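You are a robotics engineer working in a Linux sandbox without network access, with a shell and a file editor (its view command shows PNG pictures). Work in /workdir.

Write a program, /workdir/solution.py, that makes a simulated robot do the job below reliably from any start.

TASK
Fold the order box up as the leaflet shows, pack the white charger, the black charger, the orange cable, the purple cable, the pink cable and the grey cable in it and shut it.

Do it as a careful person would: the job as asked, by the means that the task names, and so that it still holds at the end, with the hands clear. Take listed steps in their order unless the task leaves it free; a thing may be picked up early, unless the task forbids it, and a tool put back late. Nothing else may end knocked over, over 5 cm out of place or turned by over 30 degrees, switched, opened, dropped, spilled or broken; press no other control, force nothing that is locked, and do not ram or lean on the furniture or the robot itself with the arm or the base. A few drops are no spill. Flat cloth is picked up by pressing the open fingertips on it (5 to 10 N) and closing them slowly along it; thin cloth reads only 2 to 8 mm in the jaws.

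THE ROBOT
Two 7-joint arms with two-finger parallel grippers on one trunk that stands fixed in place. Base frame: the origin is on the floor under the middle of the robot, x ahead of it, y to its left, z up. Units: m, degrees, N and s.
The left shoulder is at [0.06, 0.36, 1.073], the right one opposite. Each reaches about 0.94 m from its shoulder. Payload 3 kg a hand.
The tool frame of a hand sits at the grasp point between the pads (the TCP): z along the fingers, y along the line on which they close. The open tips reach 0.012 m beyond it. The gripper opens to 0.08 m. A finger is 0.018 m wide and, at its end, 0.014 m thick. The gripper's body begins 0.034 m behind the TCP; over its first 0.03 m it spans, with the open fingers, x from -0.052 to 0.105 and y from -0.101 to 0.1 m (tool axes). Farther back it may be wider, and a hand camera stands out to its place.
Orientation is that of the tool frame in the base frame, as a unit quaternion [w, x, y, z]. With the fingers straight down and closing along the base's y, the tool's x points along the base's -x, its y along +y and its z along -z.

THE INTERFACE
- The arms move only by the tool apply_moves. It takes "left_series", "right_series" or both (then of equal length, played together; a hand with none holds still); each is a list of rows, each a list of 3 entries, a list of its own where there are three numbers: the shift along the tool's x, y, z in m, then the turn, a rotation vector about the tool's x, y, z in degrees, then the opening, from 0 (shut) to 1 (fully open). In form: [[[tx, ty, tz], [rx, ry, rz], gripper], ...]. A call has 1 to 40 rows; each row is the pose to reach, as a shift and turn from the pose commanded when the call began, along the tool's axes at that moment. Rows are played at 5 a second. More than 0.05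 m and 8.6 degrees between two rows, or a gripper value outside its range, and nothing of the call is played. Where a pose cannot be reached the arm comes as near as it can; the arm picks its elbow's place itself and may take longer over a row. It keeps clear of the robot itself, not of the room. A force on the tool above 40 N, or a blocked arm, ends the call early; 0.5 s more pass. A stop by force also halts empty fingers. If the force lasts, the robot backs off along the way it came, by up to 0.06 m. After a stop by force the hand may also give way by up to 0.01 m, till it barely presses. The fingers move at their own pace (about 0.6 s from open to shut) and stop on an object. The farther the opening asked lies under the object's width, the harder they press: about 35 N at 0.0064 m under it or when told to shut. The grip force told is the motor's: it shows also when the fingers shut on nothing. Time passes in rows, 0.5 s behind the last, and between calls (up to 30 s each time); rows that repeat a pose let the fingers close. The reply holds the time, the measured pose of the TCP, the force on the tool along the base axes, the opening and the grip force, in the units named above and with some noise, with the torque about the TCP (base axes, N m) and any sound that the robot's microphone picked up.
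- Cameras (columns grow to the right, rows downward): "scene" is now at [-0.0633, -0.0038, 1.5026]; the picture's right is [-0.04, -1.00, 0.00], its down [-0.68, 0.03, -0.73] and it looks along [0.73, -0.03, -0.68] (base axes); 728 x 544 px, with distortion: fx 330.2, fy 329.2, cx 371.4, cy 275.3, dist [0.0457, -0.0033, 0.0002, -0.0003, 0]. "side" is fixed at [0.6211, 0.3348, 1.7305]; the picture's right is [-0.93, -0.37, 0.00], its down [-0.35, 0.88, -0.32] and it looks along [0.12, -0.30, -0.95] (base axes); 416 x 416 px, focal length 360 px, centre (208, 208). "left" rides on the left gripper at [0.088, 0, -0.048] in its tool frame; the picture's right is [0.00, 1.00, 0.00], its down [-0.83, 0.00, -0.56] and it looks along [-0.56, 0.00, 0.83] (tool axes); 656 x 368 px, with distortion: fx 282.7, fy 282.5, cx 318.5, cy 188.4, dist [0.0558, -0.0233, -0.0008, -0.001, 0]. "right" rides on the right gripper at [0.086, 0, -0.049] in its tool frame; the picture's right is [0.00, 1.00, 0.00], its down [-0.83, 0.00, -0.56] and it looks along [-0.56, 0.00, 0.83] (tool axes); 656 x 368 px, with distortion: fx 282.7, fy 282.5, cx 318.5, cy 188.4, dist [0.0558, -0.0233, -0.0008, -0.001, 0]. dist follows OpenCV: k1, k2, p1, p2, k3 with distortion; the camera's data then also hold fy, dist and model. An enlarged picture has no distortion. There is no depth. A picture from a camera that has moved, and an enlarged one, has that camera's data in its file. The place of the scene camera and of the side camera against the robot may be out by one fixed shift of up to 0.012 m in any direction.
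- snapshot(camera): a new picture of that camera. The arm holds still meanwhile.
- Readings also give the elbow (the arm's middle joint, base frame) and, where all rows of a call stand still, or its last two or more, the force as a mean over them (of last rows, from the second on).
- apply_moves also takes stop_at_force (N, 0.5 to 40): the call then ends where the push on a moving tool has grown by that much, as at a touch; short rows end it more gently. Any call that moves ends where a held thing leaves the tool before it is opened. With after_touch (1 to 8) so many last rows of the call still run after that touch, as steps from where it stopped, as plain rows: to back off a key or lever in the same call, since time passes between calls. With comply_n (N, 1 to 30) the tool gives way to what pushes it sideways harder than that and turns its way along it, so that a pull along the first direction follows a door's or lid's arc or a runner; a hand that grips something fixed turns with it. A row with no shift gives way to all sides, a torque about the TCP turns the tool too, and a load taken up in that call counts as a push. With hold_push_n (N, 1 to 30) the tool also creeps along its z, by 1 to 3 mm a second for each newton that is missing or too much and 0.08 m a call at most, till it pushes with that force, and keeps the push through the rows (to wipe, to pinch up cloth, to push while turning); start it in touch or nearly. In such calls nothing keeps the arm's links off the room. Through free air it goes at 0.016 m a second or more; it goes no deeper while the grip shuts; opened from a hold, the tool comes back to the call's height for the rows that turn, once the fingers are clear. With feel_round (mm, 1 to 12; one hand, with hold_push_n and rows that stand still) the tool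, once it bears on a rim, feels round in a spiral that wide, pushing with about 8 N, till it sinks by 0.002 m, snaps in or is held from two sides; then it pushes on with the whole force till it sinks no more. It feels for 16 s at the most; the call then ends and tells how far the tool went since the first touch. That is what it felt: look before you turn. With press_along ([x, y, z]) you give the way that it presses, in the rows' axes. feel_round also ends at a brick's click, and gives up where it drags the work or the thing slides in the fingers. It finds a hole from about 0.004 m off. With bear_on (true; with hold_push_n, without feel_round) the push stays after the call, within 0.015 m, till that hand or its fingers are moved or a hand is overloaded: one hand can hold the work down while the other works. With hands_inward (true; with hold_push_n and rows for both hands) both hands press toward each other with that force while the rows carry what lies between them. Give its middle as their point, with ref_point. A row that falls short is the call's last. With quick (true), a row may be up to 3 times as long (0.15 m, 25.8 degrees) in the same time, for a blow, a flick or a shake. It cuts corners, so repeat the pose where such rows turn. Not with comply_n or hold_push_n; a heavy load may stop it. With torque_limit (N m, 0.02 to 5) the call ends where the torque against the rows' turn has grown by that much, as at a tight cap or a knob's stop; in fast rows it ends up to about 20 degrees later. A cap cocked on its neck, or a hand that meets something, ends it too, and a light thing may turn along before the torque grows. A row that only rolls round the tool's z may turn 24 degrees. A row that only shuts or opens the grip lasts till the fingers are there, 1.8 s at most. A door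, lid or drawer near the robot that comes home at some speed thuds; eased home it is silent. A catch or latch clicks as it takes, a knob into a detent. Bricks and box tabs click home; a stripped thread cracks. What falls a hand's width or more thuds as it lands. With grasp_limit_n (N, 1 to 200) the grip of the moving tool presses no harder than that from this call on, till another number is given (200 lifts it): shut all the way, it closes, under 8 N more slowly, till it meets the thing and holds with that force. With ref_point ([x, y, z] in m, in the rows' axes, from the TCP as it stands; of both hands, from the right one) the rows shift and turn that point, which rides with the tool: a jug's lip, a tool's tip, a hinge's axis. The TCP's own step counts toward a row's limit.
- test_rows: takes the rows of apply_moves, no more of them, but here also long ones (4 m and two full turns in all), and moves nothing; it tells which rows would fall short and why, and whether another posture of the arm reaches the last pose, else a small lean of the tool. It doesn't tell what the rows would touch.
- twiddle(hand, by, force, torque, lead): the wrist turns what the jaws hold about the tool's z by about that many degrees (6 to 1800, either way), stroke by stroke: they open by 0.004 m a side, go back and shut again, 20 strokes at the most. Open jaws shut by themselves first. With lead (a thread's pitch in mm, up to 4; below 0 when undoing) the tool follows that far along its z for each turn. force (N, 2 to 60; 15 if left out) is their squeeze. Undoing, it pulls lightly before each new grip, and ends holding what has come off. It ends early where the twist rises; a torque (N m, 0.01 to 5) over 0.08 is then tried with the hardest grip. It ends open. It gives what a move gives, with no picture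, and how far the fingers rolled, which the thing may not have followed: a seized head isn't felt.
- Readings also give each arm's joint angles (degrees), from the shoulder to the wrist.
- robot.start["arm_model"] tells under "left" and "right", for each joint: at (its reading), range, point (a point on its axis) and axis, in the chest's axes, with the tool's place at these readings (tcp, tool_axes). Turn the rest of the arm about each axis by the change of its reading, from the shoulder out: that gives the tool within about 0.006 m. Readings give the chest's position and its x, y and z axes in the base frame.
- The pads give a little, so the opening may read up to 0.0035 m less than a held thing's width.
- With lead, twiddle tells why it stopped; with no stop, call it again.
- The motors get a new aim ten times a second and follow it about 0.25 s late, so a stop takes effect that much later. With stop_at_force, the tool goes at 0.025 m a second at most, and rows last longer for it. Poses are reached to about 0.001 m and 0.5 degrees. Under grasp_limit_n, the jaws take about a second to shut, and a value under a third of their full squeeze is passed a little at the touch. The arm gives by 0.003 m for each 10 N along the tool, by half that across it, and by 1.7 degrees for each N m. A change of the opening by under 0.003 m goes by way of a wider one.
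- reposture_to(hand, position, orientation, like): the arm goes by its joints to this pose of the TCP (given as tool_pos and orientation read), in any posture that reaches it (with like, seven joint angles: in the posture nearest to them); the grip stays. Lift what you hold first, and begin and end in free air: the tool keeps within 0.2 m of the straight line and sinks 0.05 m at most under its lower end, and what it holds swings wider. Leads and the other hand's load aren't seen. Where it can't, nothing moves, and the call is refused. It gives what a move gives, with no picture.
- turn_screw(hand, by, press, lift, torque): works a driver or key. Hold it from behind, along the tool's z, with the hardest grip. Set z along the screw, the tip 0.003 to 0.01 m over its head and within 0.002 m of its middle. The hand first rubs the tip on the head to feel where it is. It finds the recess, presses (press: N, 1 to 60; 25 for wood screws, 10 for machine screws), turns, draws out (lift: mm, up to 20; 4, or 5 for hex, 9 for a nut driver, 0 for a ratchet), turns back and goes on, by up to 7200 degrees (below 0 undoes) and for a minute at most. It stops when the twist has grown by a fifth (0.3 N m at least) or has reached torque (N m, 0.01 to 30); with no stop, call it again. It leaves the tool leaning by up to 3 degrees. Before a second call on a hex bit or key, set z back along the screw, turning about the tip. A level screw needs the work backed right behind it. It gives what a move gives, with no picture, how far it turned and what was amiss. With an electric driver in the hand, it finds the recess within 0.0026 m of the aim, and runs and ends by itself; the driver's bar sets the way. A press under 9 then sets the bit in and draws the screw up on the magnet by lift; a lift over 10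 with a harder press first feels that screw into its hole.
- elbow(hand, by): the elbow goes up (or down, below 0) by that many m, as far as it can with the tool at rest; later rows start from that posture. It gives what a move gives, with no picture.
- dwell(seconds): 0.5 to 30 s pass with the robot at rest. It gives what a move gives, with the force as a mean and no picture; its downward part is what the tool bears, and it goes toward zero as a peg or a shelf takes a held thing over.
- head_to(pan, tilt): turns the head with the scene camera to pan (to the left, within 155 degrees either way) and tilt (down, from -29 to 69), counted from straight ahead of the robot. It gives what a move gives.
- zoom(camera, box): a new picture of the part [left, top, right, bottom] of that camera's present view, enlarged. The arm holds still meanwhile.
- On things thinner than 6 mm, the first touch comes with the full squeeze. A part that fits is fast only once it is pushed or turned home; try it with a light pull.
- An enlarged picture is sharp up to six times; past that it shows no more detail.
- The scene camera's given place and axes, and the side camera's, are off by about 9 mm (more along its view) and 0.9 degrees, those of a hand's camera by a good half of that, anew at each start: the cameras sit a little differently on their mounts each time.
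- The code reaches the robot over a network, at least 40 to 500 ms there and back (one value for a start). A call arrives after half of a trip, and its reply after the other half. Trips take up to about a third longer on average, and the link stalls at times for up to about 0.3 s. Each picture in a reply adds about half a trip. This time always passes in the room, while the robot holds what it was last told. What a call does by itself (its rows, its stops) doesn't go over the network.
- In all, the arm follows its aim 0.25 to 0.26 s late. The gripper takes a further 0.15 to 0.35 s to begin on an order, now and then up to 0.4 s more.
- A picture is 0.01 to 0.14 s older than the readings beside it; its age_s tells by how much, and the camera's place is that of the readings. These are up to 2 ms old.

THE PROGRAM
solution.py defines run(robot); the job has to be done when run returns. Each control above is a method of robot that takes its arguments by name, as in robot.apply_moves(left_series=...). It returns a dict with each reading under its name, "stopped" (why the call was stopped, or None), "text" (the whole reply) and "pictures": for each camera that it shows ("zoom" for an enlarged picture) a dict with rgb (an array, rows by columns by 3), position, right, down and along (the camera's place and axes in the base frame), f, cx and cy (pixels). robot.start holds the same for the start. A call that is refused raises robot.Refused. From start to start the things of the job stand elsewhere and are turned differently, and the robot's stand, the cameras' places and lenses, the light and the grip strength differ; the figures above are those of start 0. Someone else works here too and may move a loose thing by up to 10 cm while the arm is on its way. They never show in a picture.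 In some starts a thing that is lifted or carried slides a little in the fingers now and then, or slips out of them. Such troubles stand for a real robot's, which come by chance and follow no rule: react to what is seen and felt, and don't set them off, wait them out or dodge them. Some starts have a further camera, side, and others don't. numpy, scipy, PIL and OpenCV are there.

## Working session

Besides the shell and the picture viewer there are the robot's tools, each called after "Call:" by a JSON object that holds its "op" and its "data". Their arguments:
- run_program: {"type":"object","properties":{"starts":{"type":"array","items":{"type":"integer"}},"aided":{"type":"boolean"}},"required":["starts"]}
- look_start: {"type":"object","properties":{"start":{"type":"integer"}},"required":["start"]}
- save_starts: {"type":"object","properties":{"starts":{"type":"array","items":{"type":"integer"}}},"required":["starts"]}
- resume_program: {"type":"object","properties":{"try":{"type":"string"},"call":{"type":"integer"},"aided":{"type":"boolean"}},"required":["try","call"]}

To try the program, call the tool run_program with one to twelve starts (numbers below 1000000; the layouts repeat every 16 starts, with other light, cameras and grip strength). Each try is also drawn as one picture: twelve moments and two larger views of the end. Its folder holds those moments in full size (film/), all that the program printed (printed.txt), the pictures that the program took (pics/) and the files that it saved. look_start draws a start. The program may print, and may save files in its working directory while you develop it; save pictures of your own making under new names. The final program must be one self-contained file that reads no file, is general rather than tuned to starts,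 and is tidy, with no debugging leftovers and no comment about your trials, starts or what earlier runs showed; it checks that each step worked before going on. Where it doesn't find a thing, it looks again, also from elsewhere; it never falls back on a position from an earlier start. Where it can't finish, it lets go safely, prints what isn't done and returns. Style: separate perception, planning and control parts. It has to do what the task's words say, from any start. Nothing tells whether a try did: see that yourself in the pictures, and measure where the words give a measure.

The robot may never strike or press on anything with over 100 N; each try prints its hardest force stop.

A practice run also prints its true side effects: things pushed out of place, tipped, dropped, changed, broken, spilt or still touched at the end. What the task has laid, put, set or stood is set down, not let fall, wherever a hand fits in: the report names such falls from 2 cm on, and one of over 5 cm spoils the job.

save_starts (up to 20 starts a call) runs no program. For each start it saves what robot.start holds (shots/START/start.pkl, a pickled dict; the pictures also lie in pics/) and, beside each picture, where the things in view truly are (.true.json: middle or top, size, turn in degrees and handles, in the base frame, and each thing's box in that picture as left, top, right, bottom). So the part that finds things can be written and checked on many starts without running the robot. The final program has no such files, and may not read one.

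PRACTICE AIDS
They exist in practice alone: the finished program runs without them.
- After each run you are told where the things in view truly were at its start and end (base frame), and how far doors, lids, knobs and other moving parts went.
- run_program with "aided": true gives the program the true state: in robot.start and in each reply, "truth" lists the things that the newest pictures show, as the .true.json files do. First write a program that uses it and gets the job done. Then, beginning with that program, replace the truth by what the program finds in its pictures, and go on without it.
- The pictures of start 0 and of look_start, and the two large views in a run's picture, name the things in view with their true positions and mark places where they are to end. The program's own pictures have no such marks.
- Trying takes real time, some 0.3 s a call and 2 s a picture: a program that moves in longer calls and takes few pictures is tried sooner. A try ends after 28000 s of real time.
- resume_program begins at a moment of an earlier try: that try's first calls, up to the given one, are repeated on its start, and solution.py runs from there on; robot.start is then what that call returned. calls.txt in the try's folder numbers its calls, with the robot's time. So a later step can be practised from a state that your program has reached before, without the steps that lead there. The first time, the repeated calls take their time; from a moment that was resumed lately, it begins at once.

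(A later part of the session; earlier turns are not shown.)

View /tmp/a.png

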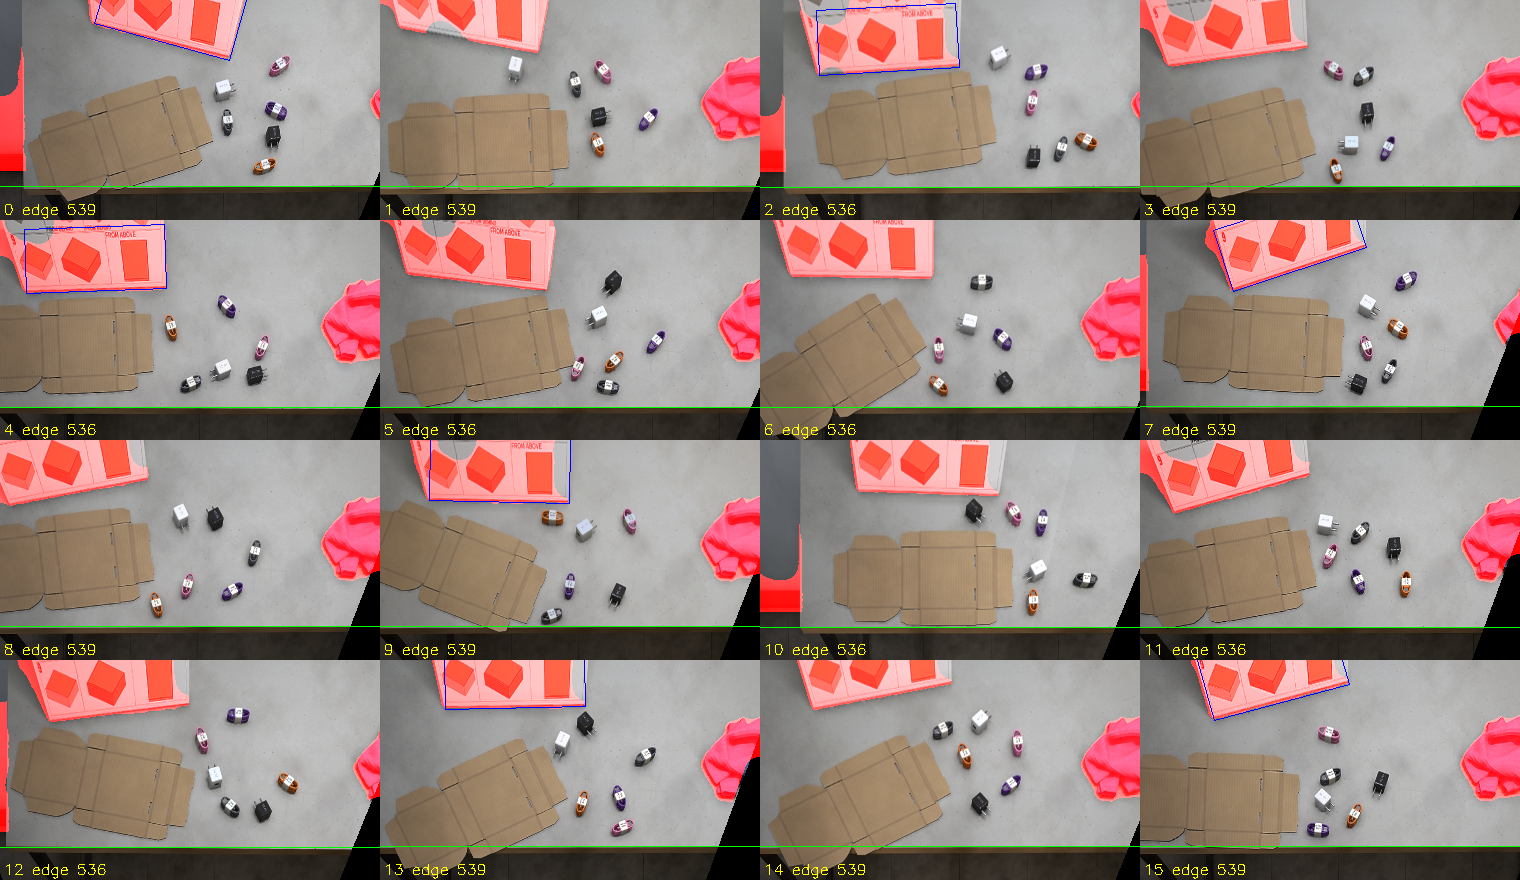

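```bash
cd /workdir && grep -h -E "^(drag|hold)" runs/01[1-4]*/log.txt runs/01[1-4]*/printed.txt 2>/dev/null | cut -c1-260 | head -14; grep -l "^q(" runs/*/log.txt | tail -3; for r in 024 025 026 027 028 029 030; do echo $r $(head -c 150 runs/${r}*/log.txt | tr '\n' ' ') $(wc -l < runs/${r}_start2/calls.txt); done
```

```text
hold t=6.8 box=[0.0, 0.0, 1.0] 8.0 tilt 0 | LS=0 RS=0 LFE=-0 LBE=0 RBE=0 FW=-0 WT=-0 BW=0 | l:[-1.1, 30.5, 15.2] F[-1.2, -0.2, 6.7] g79.7 r:[-210.6, -235.4, 209.8] F[-0.2, -0.3, -0.1] g0.2
drag t=10.2 box=[42.0, -16.0, 1.0] 6.0 tilt 0 | LS=0 RS=0 LBE=0 RBE=0 FW=0 BW=0 LID=-0 LW=0 | l:[0.5, 32.1, 15.2] F[2.0, -0.6, 7.8] g79.7 r:[-94.2, -289.7, 209.8] F[0.2, 0.3, 0.0] g0.2
hold t=21.3 box=[0.0, 0.0, 1.0] 6.0 tilt 0 | LS=0 RS=0 LFE=0 LBE=0 RBE=0 BW=0 LID=-0 RW=0 | l:[43.7, 61.3, 15.0] F[-3.3, 1.9, 17.6] g79.9 r:[-160.6, -54.2, 72.7] F[-0.3, -0.0, 0.1] g0.2
hold t=43.4 box=[0.0, 0.0, 1.0] 7.0 tilt 0 | LS=0 RS=0 LFE=0 RBE=0 FW=-0 WT=0 IW=-0 BW=0 | l:[138.2, 56.9, 50.1] F[0.3, 0.1, 0.2] g0.0 r:[-44.2, -60.7, 15.1] F[0.1, 1.2, 17.0] g80.3
hold t=6.8 box=[0.0, 0.0, 1.0] 8.0 tilt 0 | LS=0 RS=0 LFE=-0 LBE=0 RBE=0 FW=-0 WT=-0 BW=0 | l:[-0.9, 30.3, 15.1] F[-0.9, -0.6, 6.4] g80.0 r:[-210.6, -235.5, 209.7] F[0.1, -0.0, -0.2] g0.2
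drag t=9.4 box=[-13.0, 1.0, 1.0] 8.0 tilt 0 | LS=0 RS=0 LFE=-0 LBE=0 RBE=0 FW=0 WT=-0 BW=0 | l:[-18.8, 31.5, 15.2] F[3.1, 1.4, 7.9] g80.1 r:[-210.6, -235.5, 209.7] F[-0.2, 0.2, -0.3] g0.2
hold t=14.5 box=[0.0, 0.0, 1.0] 8.0 tilt 0 | LS=0 RS=0 RFE=0 LBE=0 RBE=0 FW=0 WT=-0 BW=0 | l:[0.6, 29.8, 15.1] F[1.2, -1.2, 16.7] g80.0 r:[-196.0, -237.2, 209.8] F[-0.1, 0.2, -0.1] g0.2
drag t=17.1 box=[-3.0, 13.0, 1.0] 8.0 tilt 0 | LS=0 RS=0 LBE=0 RBE=0 FW=0 WT=-0 BW=0 LID=-0 | l:[-1.8, 46.4, 15.2] F[-0.8, -4.8, 15.0] g79.0 r:[-196.0, -237.3, 209.8] F[0.5, 0.3, -0.3] g0.2
hold t=22.2 box=[0.0, 0.0, 1.0] 8.0 tilt 0 | LS=0 RS=0 LFE=-0 LBE=0 RBE=0 FW=0 WT=-0 BW=0 | l:[-0.4, 30.5, 15.2] F[0.4, 2.4, 14.5] g79.9 r:[-192.1, -253.4, 209.8] F[-0.3, -0.1, 0.1] g0.2
drag t=23.4 box=[-16.0, -1.0, 1.0] 8.0 tilt 0 | LS=0 RS=0 LFE=-0 LBE=0 RBE=0 FW=0 WT=0 BW=0 | l:[-17.9, 30.3, 15.1] F[4.8, -0.9, 14.1] g79.8 r:[-191.9, -253.5, 209.7] F[0.6, -0.3, 0.2] g0.2
hold t=28.5 box=[0.0, 0.0, 1.0] 8.0 tilt 0 | LS=0 RS=0 RFE=0 LBE=0 RBE=0 FW=0 WT=0 BW=0 | l:[7.0, 30.4, 16.6] F[1.2, 0.4, 7.8] g79.9 r:[-172.3, -254.4, 209.7] F[0.0, 0.1, -0.1] g0.2
drag t=31.1 box=[-16.0, -1.0, 1.0] 7.0 tilt 0 | LS=0 RS=0 RFE=0 LBE=0 RBE=0 FW=0 WT=-0 BW=0 | l:[-13.0, 30.6, 16.6] F[2.8, 1.0, 5.9] g79.9 r:[-172.2, -254.4, 209.7] F[-0.3, -0.5, 0.4] g0.2
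hold t=36.2 box=[0.0, 0.0, 1.0] 7.0 tilt 0 | LS=0 RS=0 LFE=-0 LBE=0 RBE=0 FW=0 WT=-0 BW=0 | l:[-0.6, 30.6, 15.2] F[0.5, 1.9, 5.6] g0.0 r:[-153.5, -254.5, 209.7] F[-0.2, -0.0, -0.0] g0.2
drag t=39.0 box=[18.0, -1.0, 1.0] 8.0 tilt 0 | LS=0 RS=0 RFE=0 LBE=0 RBE=0 FW=0 WT=-0 BW=0 | l:[18.5, 30.0, 15.3] F[-2.2, -0.7, 9.1] g0.0 r:[-153.6, -254.6, 209.8] F[-0.1, 0.1, 0.2] g0.2
runs/020_start2/log.txt
runs/023_start2/log.txt
runs/024_start2/log.txt
024 low t=259.1 box=[0.0, 0.0, 1.0] 17.0 tilt 0 | LS=88 RS=88 LBE=105 RBE=104 FW=-0 WT=34 IW=3 BW=0 | l:[0.7, 72.3, 16.6] F[-1.0, 2.7, 24.4] g0.0 r:[-0.4, 141
025 s t=290.9 box=[0.0, 0.0, 1.0] 17.0 tilt 0 | LFE=89 RFE=89 LBE=92 RBE=93 FW=88 WT=77 IW=72 BW=0 | l:[0.4, 74.8, 17.1] F[0.0, -0.1, 0.2] g0.0 r:[1.3, -7 151
026 s t=290.9 box=[0.0, 0.0, 1.0] 17.0 tilt 0 | LS=88 RS=88 LBE=92 RBE=93 FW=88 WT=77 IW=72 BW=0 | l:[0.4, 74.8, 17.1] F[0.0, -0.1, 0.2] g0.0 r:[1.3, -79. 151
027 s t=290.9 box=[0.0, 0.0, 1.0] 17.0 tilt 0 | LS=88 RS=88 LBE=92 RBE=93 FW=88 WT=77 IW=72 BW=0 | l:[0.4, 74.8, 17.1] F[0.0, -0.1, 0.2] g0.0 r:[1.3, -79. 144
028 s t=290.9 box=[0.0, 0.0, 1.0] 17.0 tilt 0 | LS=88 RS=88 LBE=92 RBE=93 FW=88 WT=77 IW=72 BW=0 | l:[0.4, 74.8, 17.1] F[0.0, -0.1, 0.2] g0.0 r:[1.3, -79. 148
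029 s t=290.9 box=[0.0, 0.0, 1.0] 17.0 tilt 0 | LS=88 RS=88 LBE=92 RBE=93 FW=88 WT=77 IW=72 BW=0 | l:[0.4, 74.8, 17.1] F[0.0, -0.1, 0.2] g0.0 r:[1.3, -79. 157
030 s t=290.9 box=[0.0, 0.0, 1.0] 17.0 tilt 0 | LS=88 RS=88 LBE=92 RBE=93 FW=88 WT=77 IW=72 BW=0 | l:[0.4, 74.8, 17.1] F[0.0, -0.1, 0.2] g0.0 r:[1.3, -79. 156
```

```bash
cd /workdir && f(){ sed -E 's/ (FW|WT|IW|BW|LID|LW|RW|FL)=-?0\b//g; s/ (LBE|RBE)=[0-9]+//g; s/ tilt 0//; s/\.0\b//g; s/, /,/g; s/ t=[0-9.]+//; s/ l:[^ ]+//' $1; }; f runs/023_start2/log.txt | sed -n '/^over/,$p' | head -14 | cut -c1-190; echo; f runs/024_start2/log.txt | head -16| cut -c1-190; echo; grep -l click runs/0[23]*/log.txt; f runs/029_start2/log.txt | cut -c1-190; echo;  f runs/042_start2/log.txt | cut -c1-170
```

```text
over box=[0,0,2] 17 | LS=80 RS=82 | F[0.6,-1,0.2] g0.1 r:[-0.3,-206,28.2] F[0.3,0.2,-1.7] g0.1
z box=[-1,0,1] 17 | LS=88 RS=87 | F[-1.2,1.9,24.8] g0.1 r:[-0.6,-205.9,28.5] F[0.2,0,0.1] g0.1
pre box=[-1,0,1] 17 | LS=88 RS=87 | F[-1.1,2,24.7] g0.1 r:[-0.3,-203.5,13.5] F[-2,-5.6,2.8] g0.1
9 box=[-1,0,1] 17 | LS=88 RS=87 FW=5 WT=3 IW=3 | F[-1.7,2.8,24.7] g0.1 r:[-0.9,-203.9,26.1] F[2.2,-5.3,0.5] g0.1
18 box=[-2,1,1] 17 | LS=88 RS=88 FW=9 WT=9 IW=8 | F[-1.2,3,25] g0.1 r:[-0.9,-202.1,37.1] F[-0.3,-6.4,0.7] g0.1
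30 box=[-1,0,1] 17 | LS=88 RS=88 FW=8 WT=25 IW=15 | F[-1.7,4.3,25.6] g0.1 r:[0.1,-190.8,49.6] F[-0.9,-7.8,3] g0.1
45 box=[-1,0,1] 17 | LFE=92 RFE=92 FW=4 WT=62 IW=16 | F[-1.7,3.7,24.9] g0.1 r:[-0.4,-163.8,60.8] F[2.5,-3.3,2.6] g0.1
60 box=[-1,0,1] 17 | LFE=92 RFE=92 FW=11 WT=69 IW=13 | F[-1.5,3.4,25.5] g0.1 r:[-0.9,-146.2,72.5] F[-0.2,-2.1,0.6] g0.1
90 box=[-1,0,1] 17 | LFE=92 RFE=92 WT=34 IW=3 | F[-1.6,3,24.8] g0.1 r:[-0.8,-125.3,91.1] F[0.2,0.1,-0.1] g45.3
q(-90,-135,86,15) box=[-1,0,1] 17 | LFE=92 RFE=92 WT=34 IW=3 | F[-1.3,3.1,24.8] g0.1 r:[-2.3,-116.1,92] F[0,0.1,-0.2] g46
q(-76,-122,79,15) box=[-1,0,1] 17 | LFE=92 RFE=92 WT=34 IW=3 | F[-0.9,2.5,24.7] g0.1 r:[-0.9,-102.2,84.7] F[-0,0,0] g47.1
q(-60,-106,68,15) box=[-1,0,1] 17 | LFE=92 RFE=92 WT=34 IW=3 | F[-1,2.6,25] g0.1 r:[-1.9,-86.7,72.6] F[0.2,0.1,0] g47.1
q(-50,-94,55,15) box=[-1,0,1] 17 | LFE=92 RFE=92 WT=34 IW=3 | F[-1.1,2.6,24.8] g0.1 r:[-1.9,-76.1,60.6] F[0.1,-0.3,0.3] g45.5
q(-51,-89,39,15) box=[-1,0,1] 17 | LFE=92 RFE=92 WT=34 IW=3 | F[-0.8,2.3,24.7] g0.1 r:[-1.3,-72.4,45.6] F[0,0.1,-0.2] g39.1

low box=[0,0,1] 17 | LS=88 RS=88 WT=34 IW=3 | F[-1,2.7,24.4] g0 r:[-0.4,-223.3,24.1] F[-1,0.1,0.1] g30.3
b75 box=[0,0,1] 17 | LFE=92 RFE=92 FW=2 WT=67 IW=11 | F[-1.2,3.5,25.1] g0 r:[-0.1,-177.9,40.9] F[1.4,-2.3,1.7] g29.6
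th15 box=[0,0,1] 17 | LFE=92 RFE=92 FW=16 WT=65 IW=10 | F[-1.1,3.4,25.3] g0 r:[-0.5,-168.8,52.1] F[-0.2,-2.6,-0.7] g32.2
th30 box=[0,0,1] 17 | LFE=92 RFE=92 FW=32 WT=64 IW=10 | F[-1,2.7,24.8] g0 r:[-0.8,-155.7,64.2] F[0.8,-2.7,0.2] g35.1
th45 box=[0,0,1] 17 | LFE=92 RFE=92 FW=48 WT=62 IW=10 | F[-1,3.1,24.8] g0 r:[-1.1,-141.1,72.2] F[-1.5,-2.6,1.1] g37.5
th60 box=[0,0,1] 17 | LFE=92 RFE=92 FW=63 WT=60 IW=9 | F[-0.8,2.7,25.2] g0 r:[-0.6,-124.1,75.8] F[-0.8,-2.1,0.6] g40.2
th75 box=[0,0,1] 17 | LFE=92 RFE=92 FW=77 WT=57 IW=9 | F[-0.7,2.7,24.8] g0 r:[-0,-108,75.5] F[-0.2,-1,1.7] g42.5
th90 box=[0,0,1] 17 | LFE=92 RFE=92 FW=89 WT=62 IW=10 | F[-0.7,2.8,24.9] g0 r:[-0,-91.4,69] F[1.1,-1.1,1.8] g45.1
q(-52,-94,62,15) box=[0,0,1] 17 | LFE=92 RFE=92 FW=90 WT=64 IW=10 | F[-0.6,2.6,24.7] g0 r:[-0,-75,69.3] F[0.1,-0.1,2.3] g43.8
q(-48,-90,53,15) box=[0,0,1] 17 | LFE=93 RFE=93 FW=91 WT=72 IW=16 | F[-0.6,2.4,24.6] g0 r:[-0.5,-72.7,61.5] F[2.4,-2.2,4.4] g43.1
q(-51,-89,39,15) box=[0,0,1] 17 | LFE=94 RFE=94 FW=90 WT=80 IW=34 | F[0.3,1.6,24.4] g0 r:[-0.6,-71.7,47.1] F[1.2,-0.9,5.2] g39.8
   STOP stopped in row 4 (right hand): the held thing left the tool; the commanded pose is now the measured one
q(-61,-89,27,10) box=[-1,1,1] 17 | LFE=89 RFE=89 FW=88 WT=81 IW=57 | F[1.1,-1.3,0.2] g0 r:[-0.2,-76.7,43] F[0.2,1.7,2.5] g28.9
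   STOP stopped in row 6 (right hand): the held thing left the tool; the commanded pose is now the measured one
q(-71,-89,23,5) box=[0,0,1] 17 | LFE=90 RFE=90 FW=88 WT=88 IW=68 | F[0,-0.2,1.9] g0 r:[0.6,-79.1,36.7] F[-1.2,-0.1,7] g21.8
q(-78,-88,21,0) box=[1,-3,1] 17 | LFE=90 RFE=90 FW=89 WT=87 IW=76 | F[-0,0.2,0.2] g0 r:[1.8,-83.4,37.3] F[0.5,2.4,6.9] g17.1

runs/031_start2/log.txt
s box=[0,0,1] 17 | LS=88 RS=88 FW=88 WT=77 IW=72 | F[0,-0.1,0.2] g0 r:[1.3,-79.8,39.3] F[-0.2,0.8,2] g31.8
open box=[2,-17,1] 17 | LS=88 RS=88 FW=88 WT=79 IW=74 | F[1.4,28.3,-11.2] g0 r:[2.8,-92.2,30.8] F[-1.3,-28.3,13.6] g27.7
p box=[1,-13,2] 17 | LS=88 RS=88 FW=89 WT=74 IW=98 | F[1.5,22.8,-10.7] g0 r:[2.7,-94.7,30.3] F[-1.3,-23.2,12.7] g13.4
25.4
open box=[1,-13,1] 17 | LS=88 RS=88 FW=89 WT=73 IW=100 | F[1.3,22.3,-11.1] g0 r:[2.7,-94.7,30.2] F[-1.2,-23,12.3] g13.3
z14 box=[2,-13,1] 17 | LS=88 RS=88 FW=89 WT=72 IW=100 | F[1.7,22.2,-12.1] g0 r:[3,-94.6,30.2] F[-4.9,-23.9,20.4] g13.4
z10 box=[2,-12,1] 17 | LS=88 RS=88 FW=89 WT=72 IW=100 | F[1.6,22.8,-12] g0 r:[3.8,-94.2,30] F[-3.8,-23.7,26.2] g13.4
z6 box=[2,-12,1] 17 | LS=88 RS=88 FW=89 WT=72 IW=100 | F[1.8,21.8,-13.6] g0 r:[4.4,-94.3,28.4] F[-6.7,-22.3,30] g13.5
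   STOP stopped in row 4 (right hand): the force on the tool passed its limit at 42 N (the readings are from after the stop) (hand on the other arm); the commanded pose is now the measured o
z2 box=[3,-13,2] 17 | LS=88 RS=88 FW=89 WT=71 IW=103 | F[2,23.3,-14.6] g0 r:[5.1,-94.9,26.2] F[-5.4,-25.7,34.9] g12.8
z-2 box=[3,-7,1] 17 | LS=88 RS=88 FW=89 WT=71 IW=103 | F[-0.2,11.8,-6.5] g0 r:[5.8,-89.1,22.2] F[0.8,-16.8,21.4] g13.3
shut box=[4,-4,4] 17 tilt 2 | LS=88 RS=88 FW=90 WT=72 IW=108 BW=-2 | F[-0,12.8,-6.8] g0 r:[5.7,-88.3,21.4] F[-0.6,-16.6,21.3] g9.2
up box=[1,-7,2] 16 | LS=88 RS=88 FW=90 WT=72 IW=107 | F[-4.1,14.8,3] g0 r:[1.7,-89.9,28.6] F[3.9,-14.9,-2.4] g11.3
open box=[1,-7,2] 16 | LS=88 RS=88 FW=90 WT=72 IW=107 | F[-4,13.9,2.5] g0 r:[1.5,-90.3,28.6] F[4,-14.3,-2.6] g24.2

s box=[0,0,1] 71 | LS=89 RS=89 FW=89 WT=87 IW=92 BW=90 LID=67 LW=87 RW=87 FL=60 | F[-0,0.4,-1.4] g0 r:[-143.4,-31.2,76] F[0.1,-0.6,0.5] g0
[-14.8,15.8,42.8,124.5,-35.7,22.1,-54.3]
[-4.5,27.8,17.3,97.3,26.1,50.8,-164]
repo box=[0,0,1] 71 | LS=89 RS=89 FW=89 WT=87 IW=92 BW=90 LID=67 LW=87 RW=87 FL=60 | F[0.2,-0.2,-0.5] g79.9 r:[-179.5,-120.6,249.8] F[-0.2,-0.1,0.2] g0
hold box=[0,0,1] 71 | LS=89 RS=89 FW=89 WT=87 IW=92 BW=90 LID=68 LW=87 RW=87 FL=60 | F[-0.2,-0.2,1.7] g79.9 r:[-17.8,-128.2,90.2] F[0,-0.2,0] g0
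a50 box=[0,0,1] 70 | FW=89 WT=87 IW=92 BW=90 LID=68 LW=87 RW=87 FL=68 | F[-0.2,1,1.7] g79.5 r:[-18.3,-104.2,81.6] F[-0.3,-1.6,-0.6] g0
a65 box=[0,0,1] 70 | FW=89 WT=87 IW=92 BW=90 LID=68 LW=87 RW=87 FL=81 | F[0,2.7,2.2] g79.4 r:[-18.6,-95.9,75.9] F[-1,-3.8,0.4] g0
a80 box=[-0,3,1] 69 | FW=89 WT=87 IW=92 BW=89 LID=69 LW=87 RW=87 FL=88 | F[0.4,6.4,3.8] g79.5 r:[-20.6,-87.7,74.3] F[-0.8,-7.4,1.4] g0
phi17 box=[-1,2,1] 69 | FW=89 WT=87 IW=92 BW=90 LID=69 LW=87 RW=87 FL=98 | F[0.9,7.5,11.9] g80 r:[-19.4,-84.7,72.3] F[-1.3,-3.4,-0.6] g0
phi14 box=[-1,2,1] 69 | FW=89 WT=87 IW=92 BW=91 LID=70 LW=87 RW=87 FL=99 | F[0.6,8.5,17.7] g80 r:[-19.2,-84.8,72] F[-0.9,-3.6,-1.6] g0
phi10 box=[-0,1,1] 69 | LS=89 FW=89 WT=87 IW=92 BW=90 LID=74 LW=87 RW=87 FL=100 | F[0.3,7.1,18.7] g80 r:[-19.5,-85.3,71.7] F[-0.7,-5.7,-2.7] g0
out box=[0,0,1] 69 | LS=89 FW=89 WT=87 IW=92 BW=90 LID=79 LW=88 RW=88 FL=97 | F[0.4,2.7,5.1] g80 r:[-19.9,-140.9,116.8] F[0.2,-0.2,0] g0
dz3 box=[0,-1,1] 69 | LS=89 RS=89 FW=89 WT=87 IW=92 BW=90 LID=85 LW=88 RW=88 FL=94 | F[0.1,1.8,5.6] g80 r:[-19.3,-140.9,116.6] F[0.1,0.1,-0.1] g0
dz-3 box=[0,-1,1] 69 | LS=89 RS=89 FW=89 WT=87 IW=92 BW=90 LID=89 LW=88 RW=88 FL=91 | F[-0.3,2.1,6.6] g80 r:[-19.3,-140.9,116.6] F[-0.1,-0.4,-0] g0
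dz-8 box=[0,-1,1] 69 | LS=89 RS=89 FW=89 WT=87 IW=92 BW=91 LID=91 LW=88 RW=88 FL=89 | F[0.6,3.2,10.4] g80 r:[-19.2,-140.7,116.6] F[-0.2,-0.1,0.1] g0
free box=[0,-1,1] 69 | LS=89 RS=89 FW=89 WT=87 IW=92 BW=90 LID=91 LW=88 RW=88 FL=89 | F[-0.6,0.2,-0.1] g79.7 r:[-19.2,-141.3,116.7] F[0.7,-0.3,-0.8] g0
later box=[0,-1,1] 69 | LS=89 RS=89 FW=89 WT=87 IW=92 BW=90 LID=91 LW=88 RW=88 FL=89 | F[-0.6,0.2,-0.1] g79.7 r:[-19.2,-141.3,116.7] F[0.7,-0.3,-0.8] g0
later box=[0,-1,1] 69 | LS=89 RS=89 FW=89 WT=87 IW=92 BW=90 LID=91 LW=88 RW=88 FL=89 | F[-0.6,0.2,-0.1] g79.7 r:[-19.2,-141.3,116.7] F[0.7,-0.3,-0.8] g0
```

```bash
cd /workdir && f(){ sed -E 's/ (FW|WT|IW|BW|LID|LW|RW|FL)=-?0\b//g; s/ (LBE|RBE|LS|RS)=[0-9]+//g; s/ tilt 0//; s/\.0\b//g; s/, /,/g; s/ t=[0-9.]+//; s/ l:[^ ]+//' $1; }; f runs/031_start2/log.txt | cut -c1-150; for r in $(grep -l "^wings" runs/*/log.txt | tail -1) $(grep -l "^clamp" runs/*/log.txt | tail -1); do echo $r; f $r | sed -E 's/ FW=8. WT=8. IW=9.//; s/ r:[^ ]+//' | grep -v "^bw,lid" | cut -c1-130; done
```

```text
s box=[0,0,1] 17 | FW=88 WT=77 IW=72 | F[0,-0.1,0.2] g0 r:[1.3,-79.8,39.3] F[-0.2,0.8,2] g31.8
open box=[-2,-3,1] 17 | FW=88 WT=82 IW=75 | F[-0.1,0.2,-0.1] g79.8 r:[-1.2,-77.7,24.7] F[-0,-0.6,2.3] g27.9
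p box=[-2,1,1] 17 | FW=90 WT=70 IW=110 | F[-0.1,0.1,0.1] g79.8 r:[-1.4,-82.5,24.3] F[-0,0.8,2.8] g9.6
light box=[-2,1,1] 17 | FW=90 WT=70 IW=110 | F[-0.3,-0.1,-0] g79.8 r:[-1.4,-82.3,24.2] F[-0.3,-0.3,2.8] g9.5
8.4
z14 box=[-2,1,1] 17 | FW=90 WT=71 IW=109 | F[-0.1,-0.3,0.1] g79.8 r:[-1.4,-82.3,24.1] F[-1.3,0.5,8.2] g9.5
z10 box=[-2,1,1] 17 | FW=90 WT=74 IW=106 | F[0.1,-0.1,-0.2] g79.8 r:[-0.9,-82.2,21.4] F[-0.3,-0.2,12.2] g9.5
z6 box=[-2,1,1] 17 | FW=90 WT=79 IW=102 | F[-0.2,-0.4,0.2] g79.8 r:[-0.9,-82.2,19.9] F[-1.1,0.3,16.1] g9.5
   txt: ['heard: click,click']
z2 box=[-2,1,1] 17 | FW=90 WT=80 IW=100 | F[-0.1,0,-0.1] g79.8 r:[-0.7,-82.2,19.6] F[-5.4,-0.8,22.9] g9.5
z-2 box=[-2,1,1] 17 | FW=90 WT=82 IW=98 | F[-0.1,0.1,0.2] g79.8 r:[-0.5,-82.1,19.4] F[-9.9,-1.4,31.1] g9.5
z-5 box=[-2,2,2] 17 | FW=90 WT=88 IW=93 | F[-0,0.1,0] g79.8 r:[-0.2,-82.3,19] F[-12,0.1,34.6] g9.6
open box=[-1,0,2] 17 | LFE=90 RFE=90 FW=89 WT=88 IW=91 | F[-0.1,0,-0.1] g79.8 r:[0.3,-83.6,19.1] F[-0.1,-0.1,1.2] g23.7
up box=[-2,1,2] 17 | LFE=90 RFE=90 FW=89 WT=89 IW=90 | F[-0,0.2,0.1] g79.8 r:[-1.7,-83.2,22.2] F[0.3,-0.1,0] g23.7
runs/034_start2/log.txt
s box=[0,0,2] 17 | LFE=90 RFE=90 | F[-0.4,0.2,-1.4] g80.1 F[0.5,0.5,-0.1] g23.7
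[-40.7,22.1,12.8,160.9,76.2,84.7,-91.3]
moved box=[1,3,2] 70 | LFE=90 RFE=90 FW=90 WT=89 IW=92 | F[-0.2,-0,0.1] g80.1 F[-0.2,0.2,0.1] g9.4
at flap box=[0,0,2] 70 | LFE=90 RFE=90 FW=90 WT=89 IW=92 | F[0.7,-0.3,0.7] g50.1 F[0.3,-0.9,-0.3] g9.4
[-35.8,50.8,15,146.7,82.2,75.7,-104.4]
pinched box=[0,0,2] 70 | LFE=90 RFE=90 FW=90 WT=89 IW=92 | F[0,0.1,-0] g2.9 F[-0.2,-0.1,-0] g9.4
bw90 box=[0,0,2] 70 | LFE=90 RFE=90 FW=90 WT=89 IW=92 FL=-1 | F[0.1,0.3,-0] g2.9 F[-0.2,-0.3,0.2] g9.4
[-18.4,21.2,28.5,113.4,46.3,70.6,56.1]
no lid None [  1.0737  79.1129 215.    ]
fl119 box=[0,2,2] 70 | LFE=90 FW=90 WT=89 IW=92 LID=20 RW=-9 FL=113 | F[-2,-4.3,0.8] g2.5 F[1.6,4.6,0.6] g9.4
[-16.3,41.8,22.7,103.9,34.5,106.5,115.1]
rel box=[0,-1,2] 70 | LFE=90 RFE=90 FW=90 WT=89 IW=92 | F[0.5,-0,-0.2] g23.9 F[0.5,-0.1,-0.1] g9.4
free box=[1,0,1] 70 | LFE=90 WT=87 IW=92 LID=5 RW=-1 FL=60 | F[-0.1,0.3,-1] g23.9 F[-0.5,-0.2,0.2] g60.3
[-0.1,33.6,19,154.2,126.8,85.3,-67.2]
[-47.2,53.2,31,113.1,38.3,87.8,-26.3]
wings box=[0,0,2] 70 | BW=28 LID=6 FL=60 | F[0.1,-0.1,0.9] g2.5 F[0.1,0.1,-0.2] g2.7
w105 box=[-3,-2,4] 69 tilt 1 | BW=28 LID=6 LW=1 RW=103 FL=60 | F[1.9,0.8,1] g2.5 F[-1.8,-0.4,-0.3] g2.7
[0.5,26.9,26.6,118.8,-22.7,74.9,17]
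rel box=[-1,-0,1] 70 | BW=29 LID=5 RW=53 FL=60 | F[0.1,-0.1,0.7] g0.1 F[-0.5,0.6,0.4] g2.7
w105 box=[4,-1,4] 71 tilt 1 | BW=27 LID=7 LW=102 RW=52 FL=60 | F[-0.1,0.3,0.1] g0.1 F[0.1,0.2,0.8] g2.7
[32.6,35.2,9.5,101.9,15.9,74.4,48.6]
rel box=[-2,0,1] 70 | BW=29 LID=5 LW=52 RW=52 FL=60 | F[1,-0.9,0.5] g0.1 F[0.1,0.3,-0.8] g0.2
end box=[-2,0,1] 70 | BW=29 LID=5 LW=52 RW=52 FL=60 | F[1,-0.9,0.5] g0.1 F[0.1,0.3,-0.8] g0.2
runs/039_start2/log.txt
s box=[0,0,1] 70 | RFE=90 WT=87 IW=92 BW=29 RW=52 | F[-0.1,0.5,-1.3] g0 F[0.1,-0.5,0.6] g32.1
[18.1,24.3,3.1,159.7,130.7,91.6,-140.5]
clamp box=[-0,-2,1] 70 | BW=29 LID=4 LW=94 RW=96 FL=60 | F[10.9,0.8,-0.1] g0 F[-9.5,-0.3,0.7] g0
up box=[0,-15,1] 71 | LID=17 LW=99 RW=98 FL=60 | F[9.9,0.3,1.3] g0 F[-9.8,-0.3,0.5] g0
20 box=[0,-18,1] 71 | LID=20 LW=97 RW=95 FL=60 | F[8.6,0.6,1.3] g0 F[-7.9,-0.5,0.1] g0
30 box=[0,-24,1] 70 | LID=30 LW=97 RW=95 FL=60 | F[8.5,0,2.6] g0 F[-8.6,-0.3,0] g0
40 box=[1,-32,1] 70 | LFE=90 RFE=90 LID=40 LW=97 RW=95 FL=60 | F[9.1,-0.1,-0.6] g0 F[-8.8,0.3,1.5] g0
50 box=[1,-38,1] 71 | LFE=90 RFE=90 LID=50 LW=97 RW=94 FL=60 | F[8.9,-0,0.3] g0 F[-8.4,0.5,0.3] g0
68 box=[1,-40,1] 71 | LFE=90 RFE=90 LID=68 LW=96 RW=95 FL=60 | F[8.7,0.6,1.1] g0 F[-8.3,0.1,-0.1] g0
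rel box=[0,-39,1] 71 | LFE=90 RFE=90 LID=67 LW=87 RW=87 | F[0.1,-0,0.1] g0 F[0.1,0,0.1] g0
```

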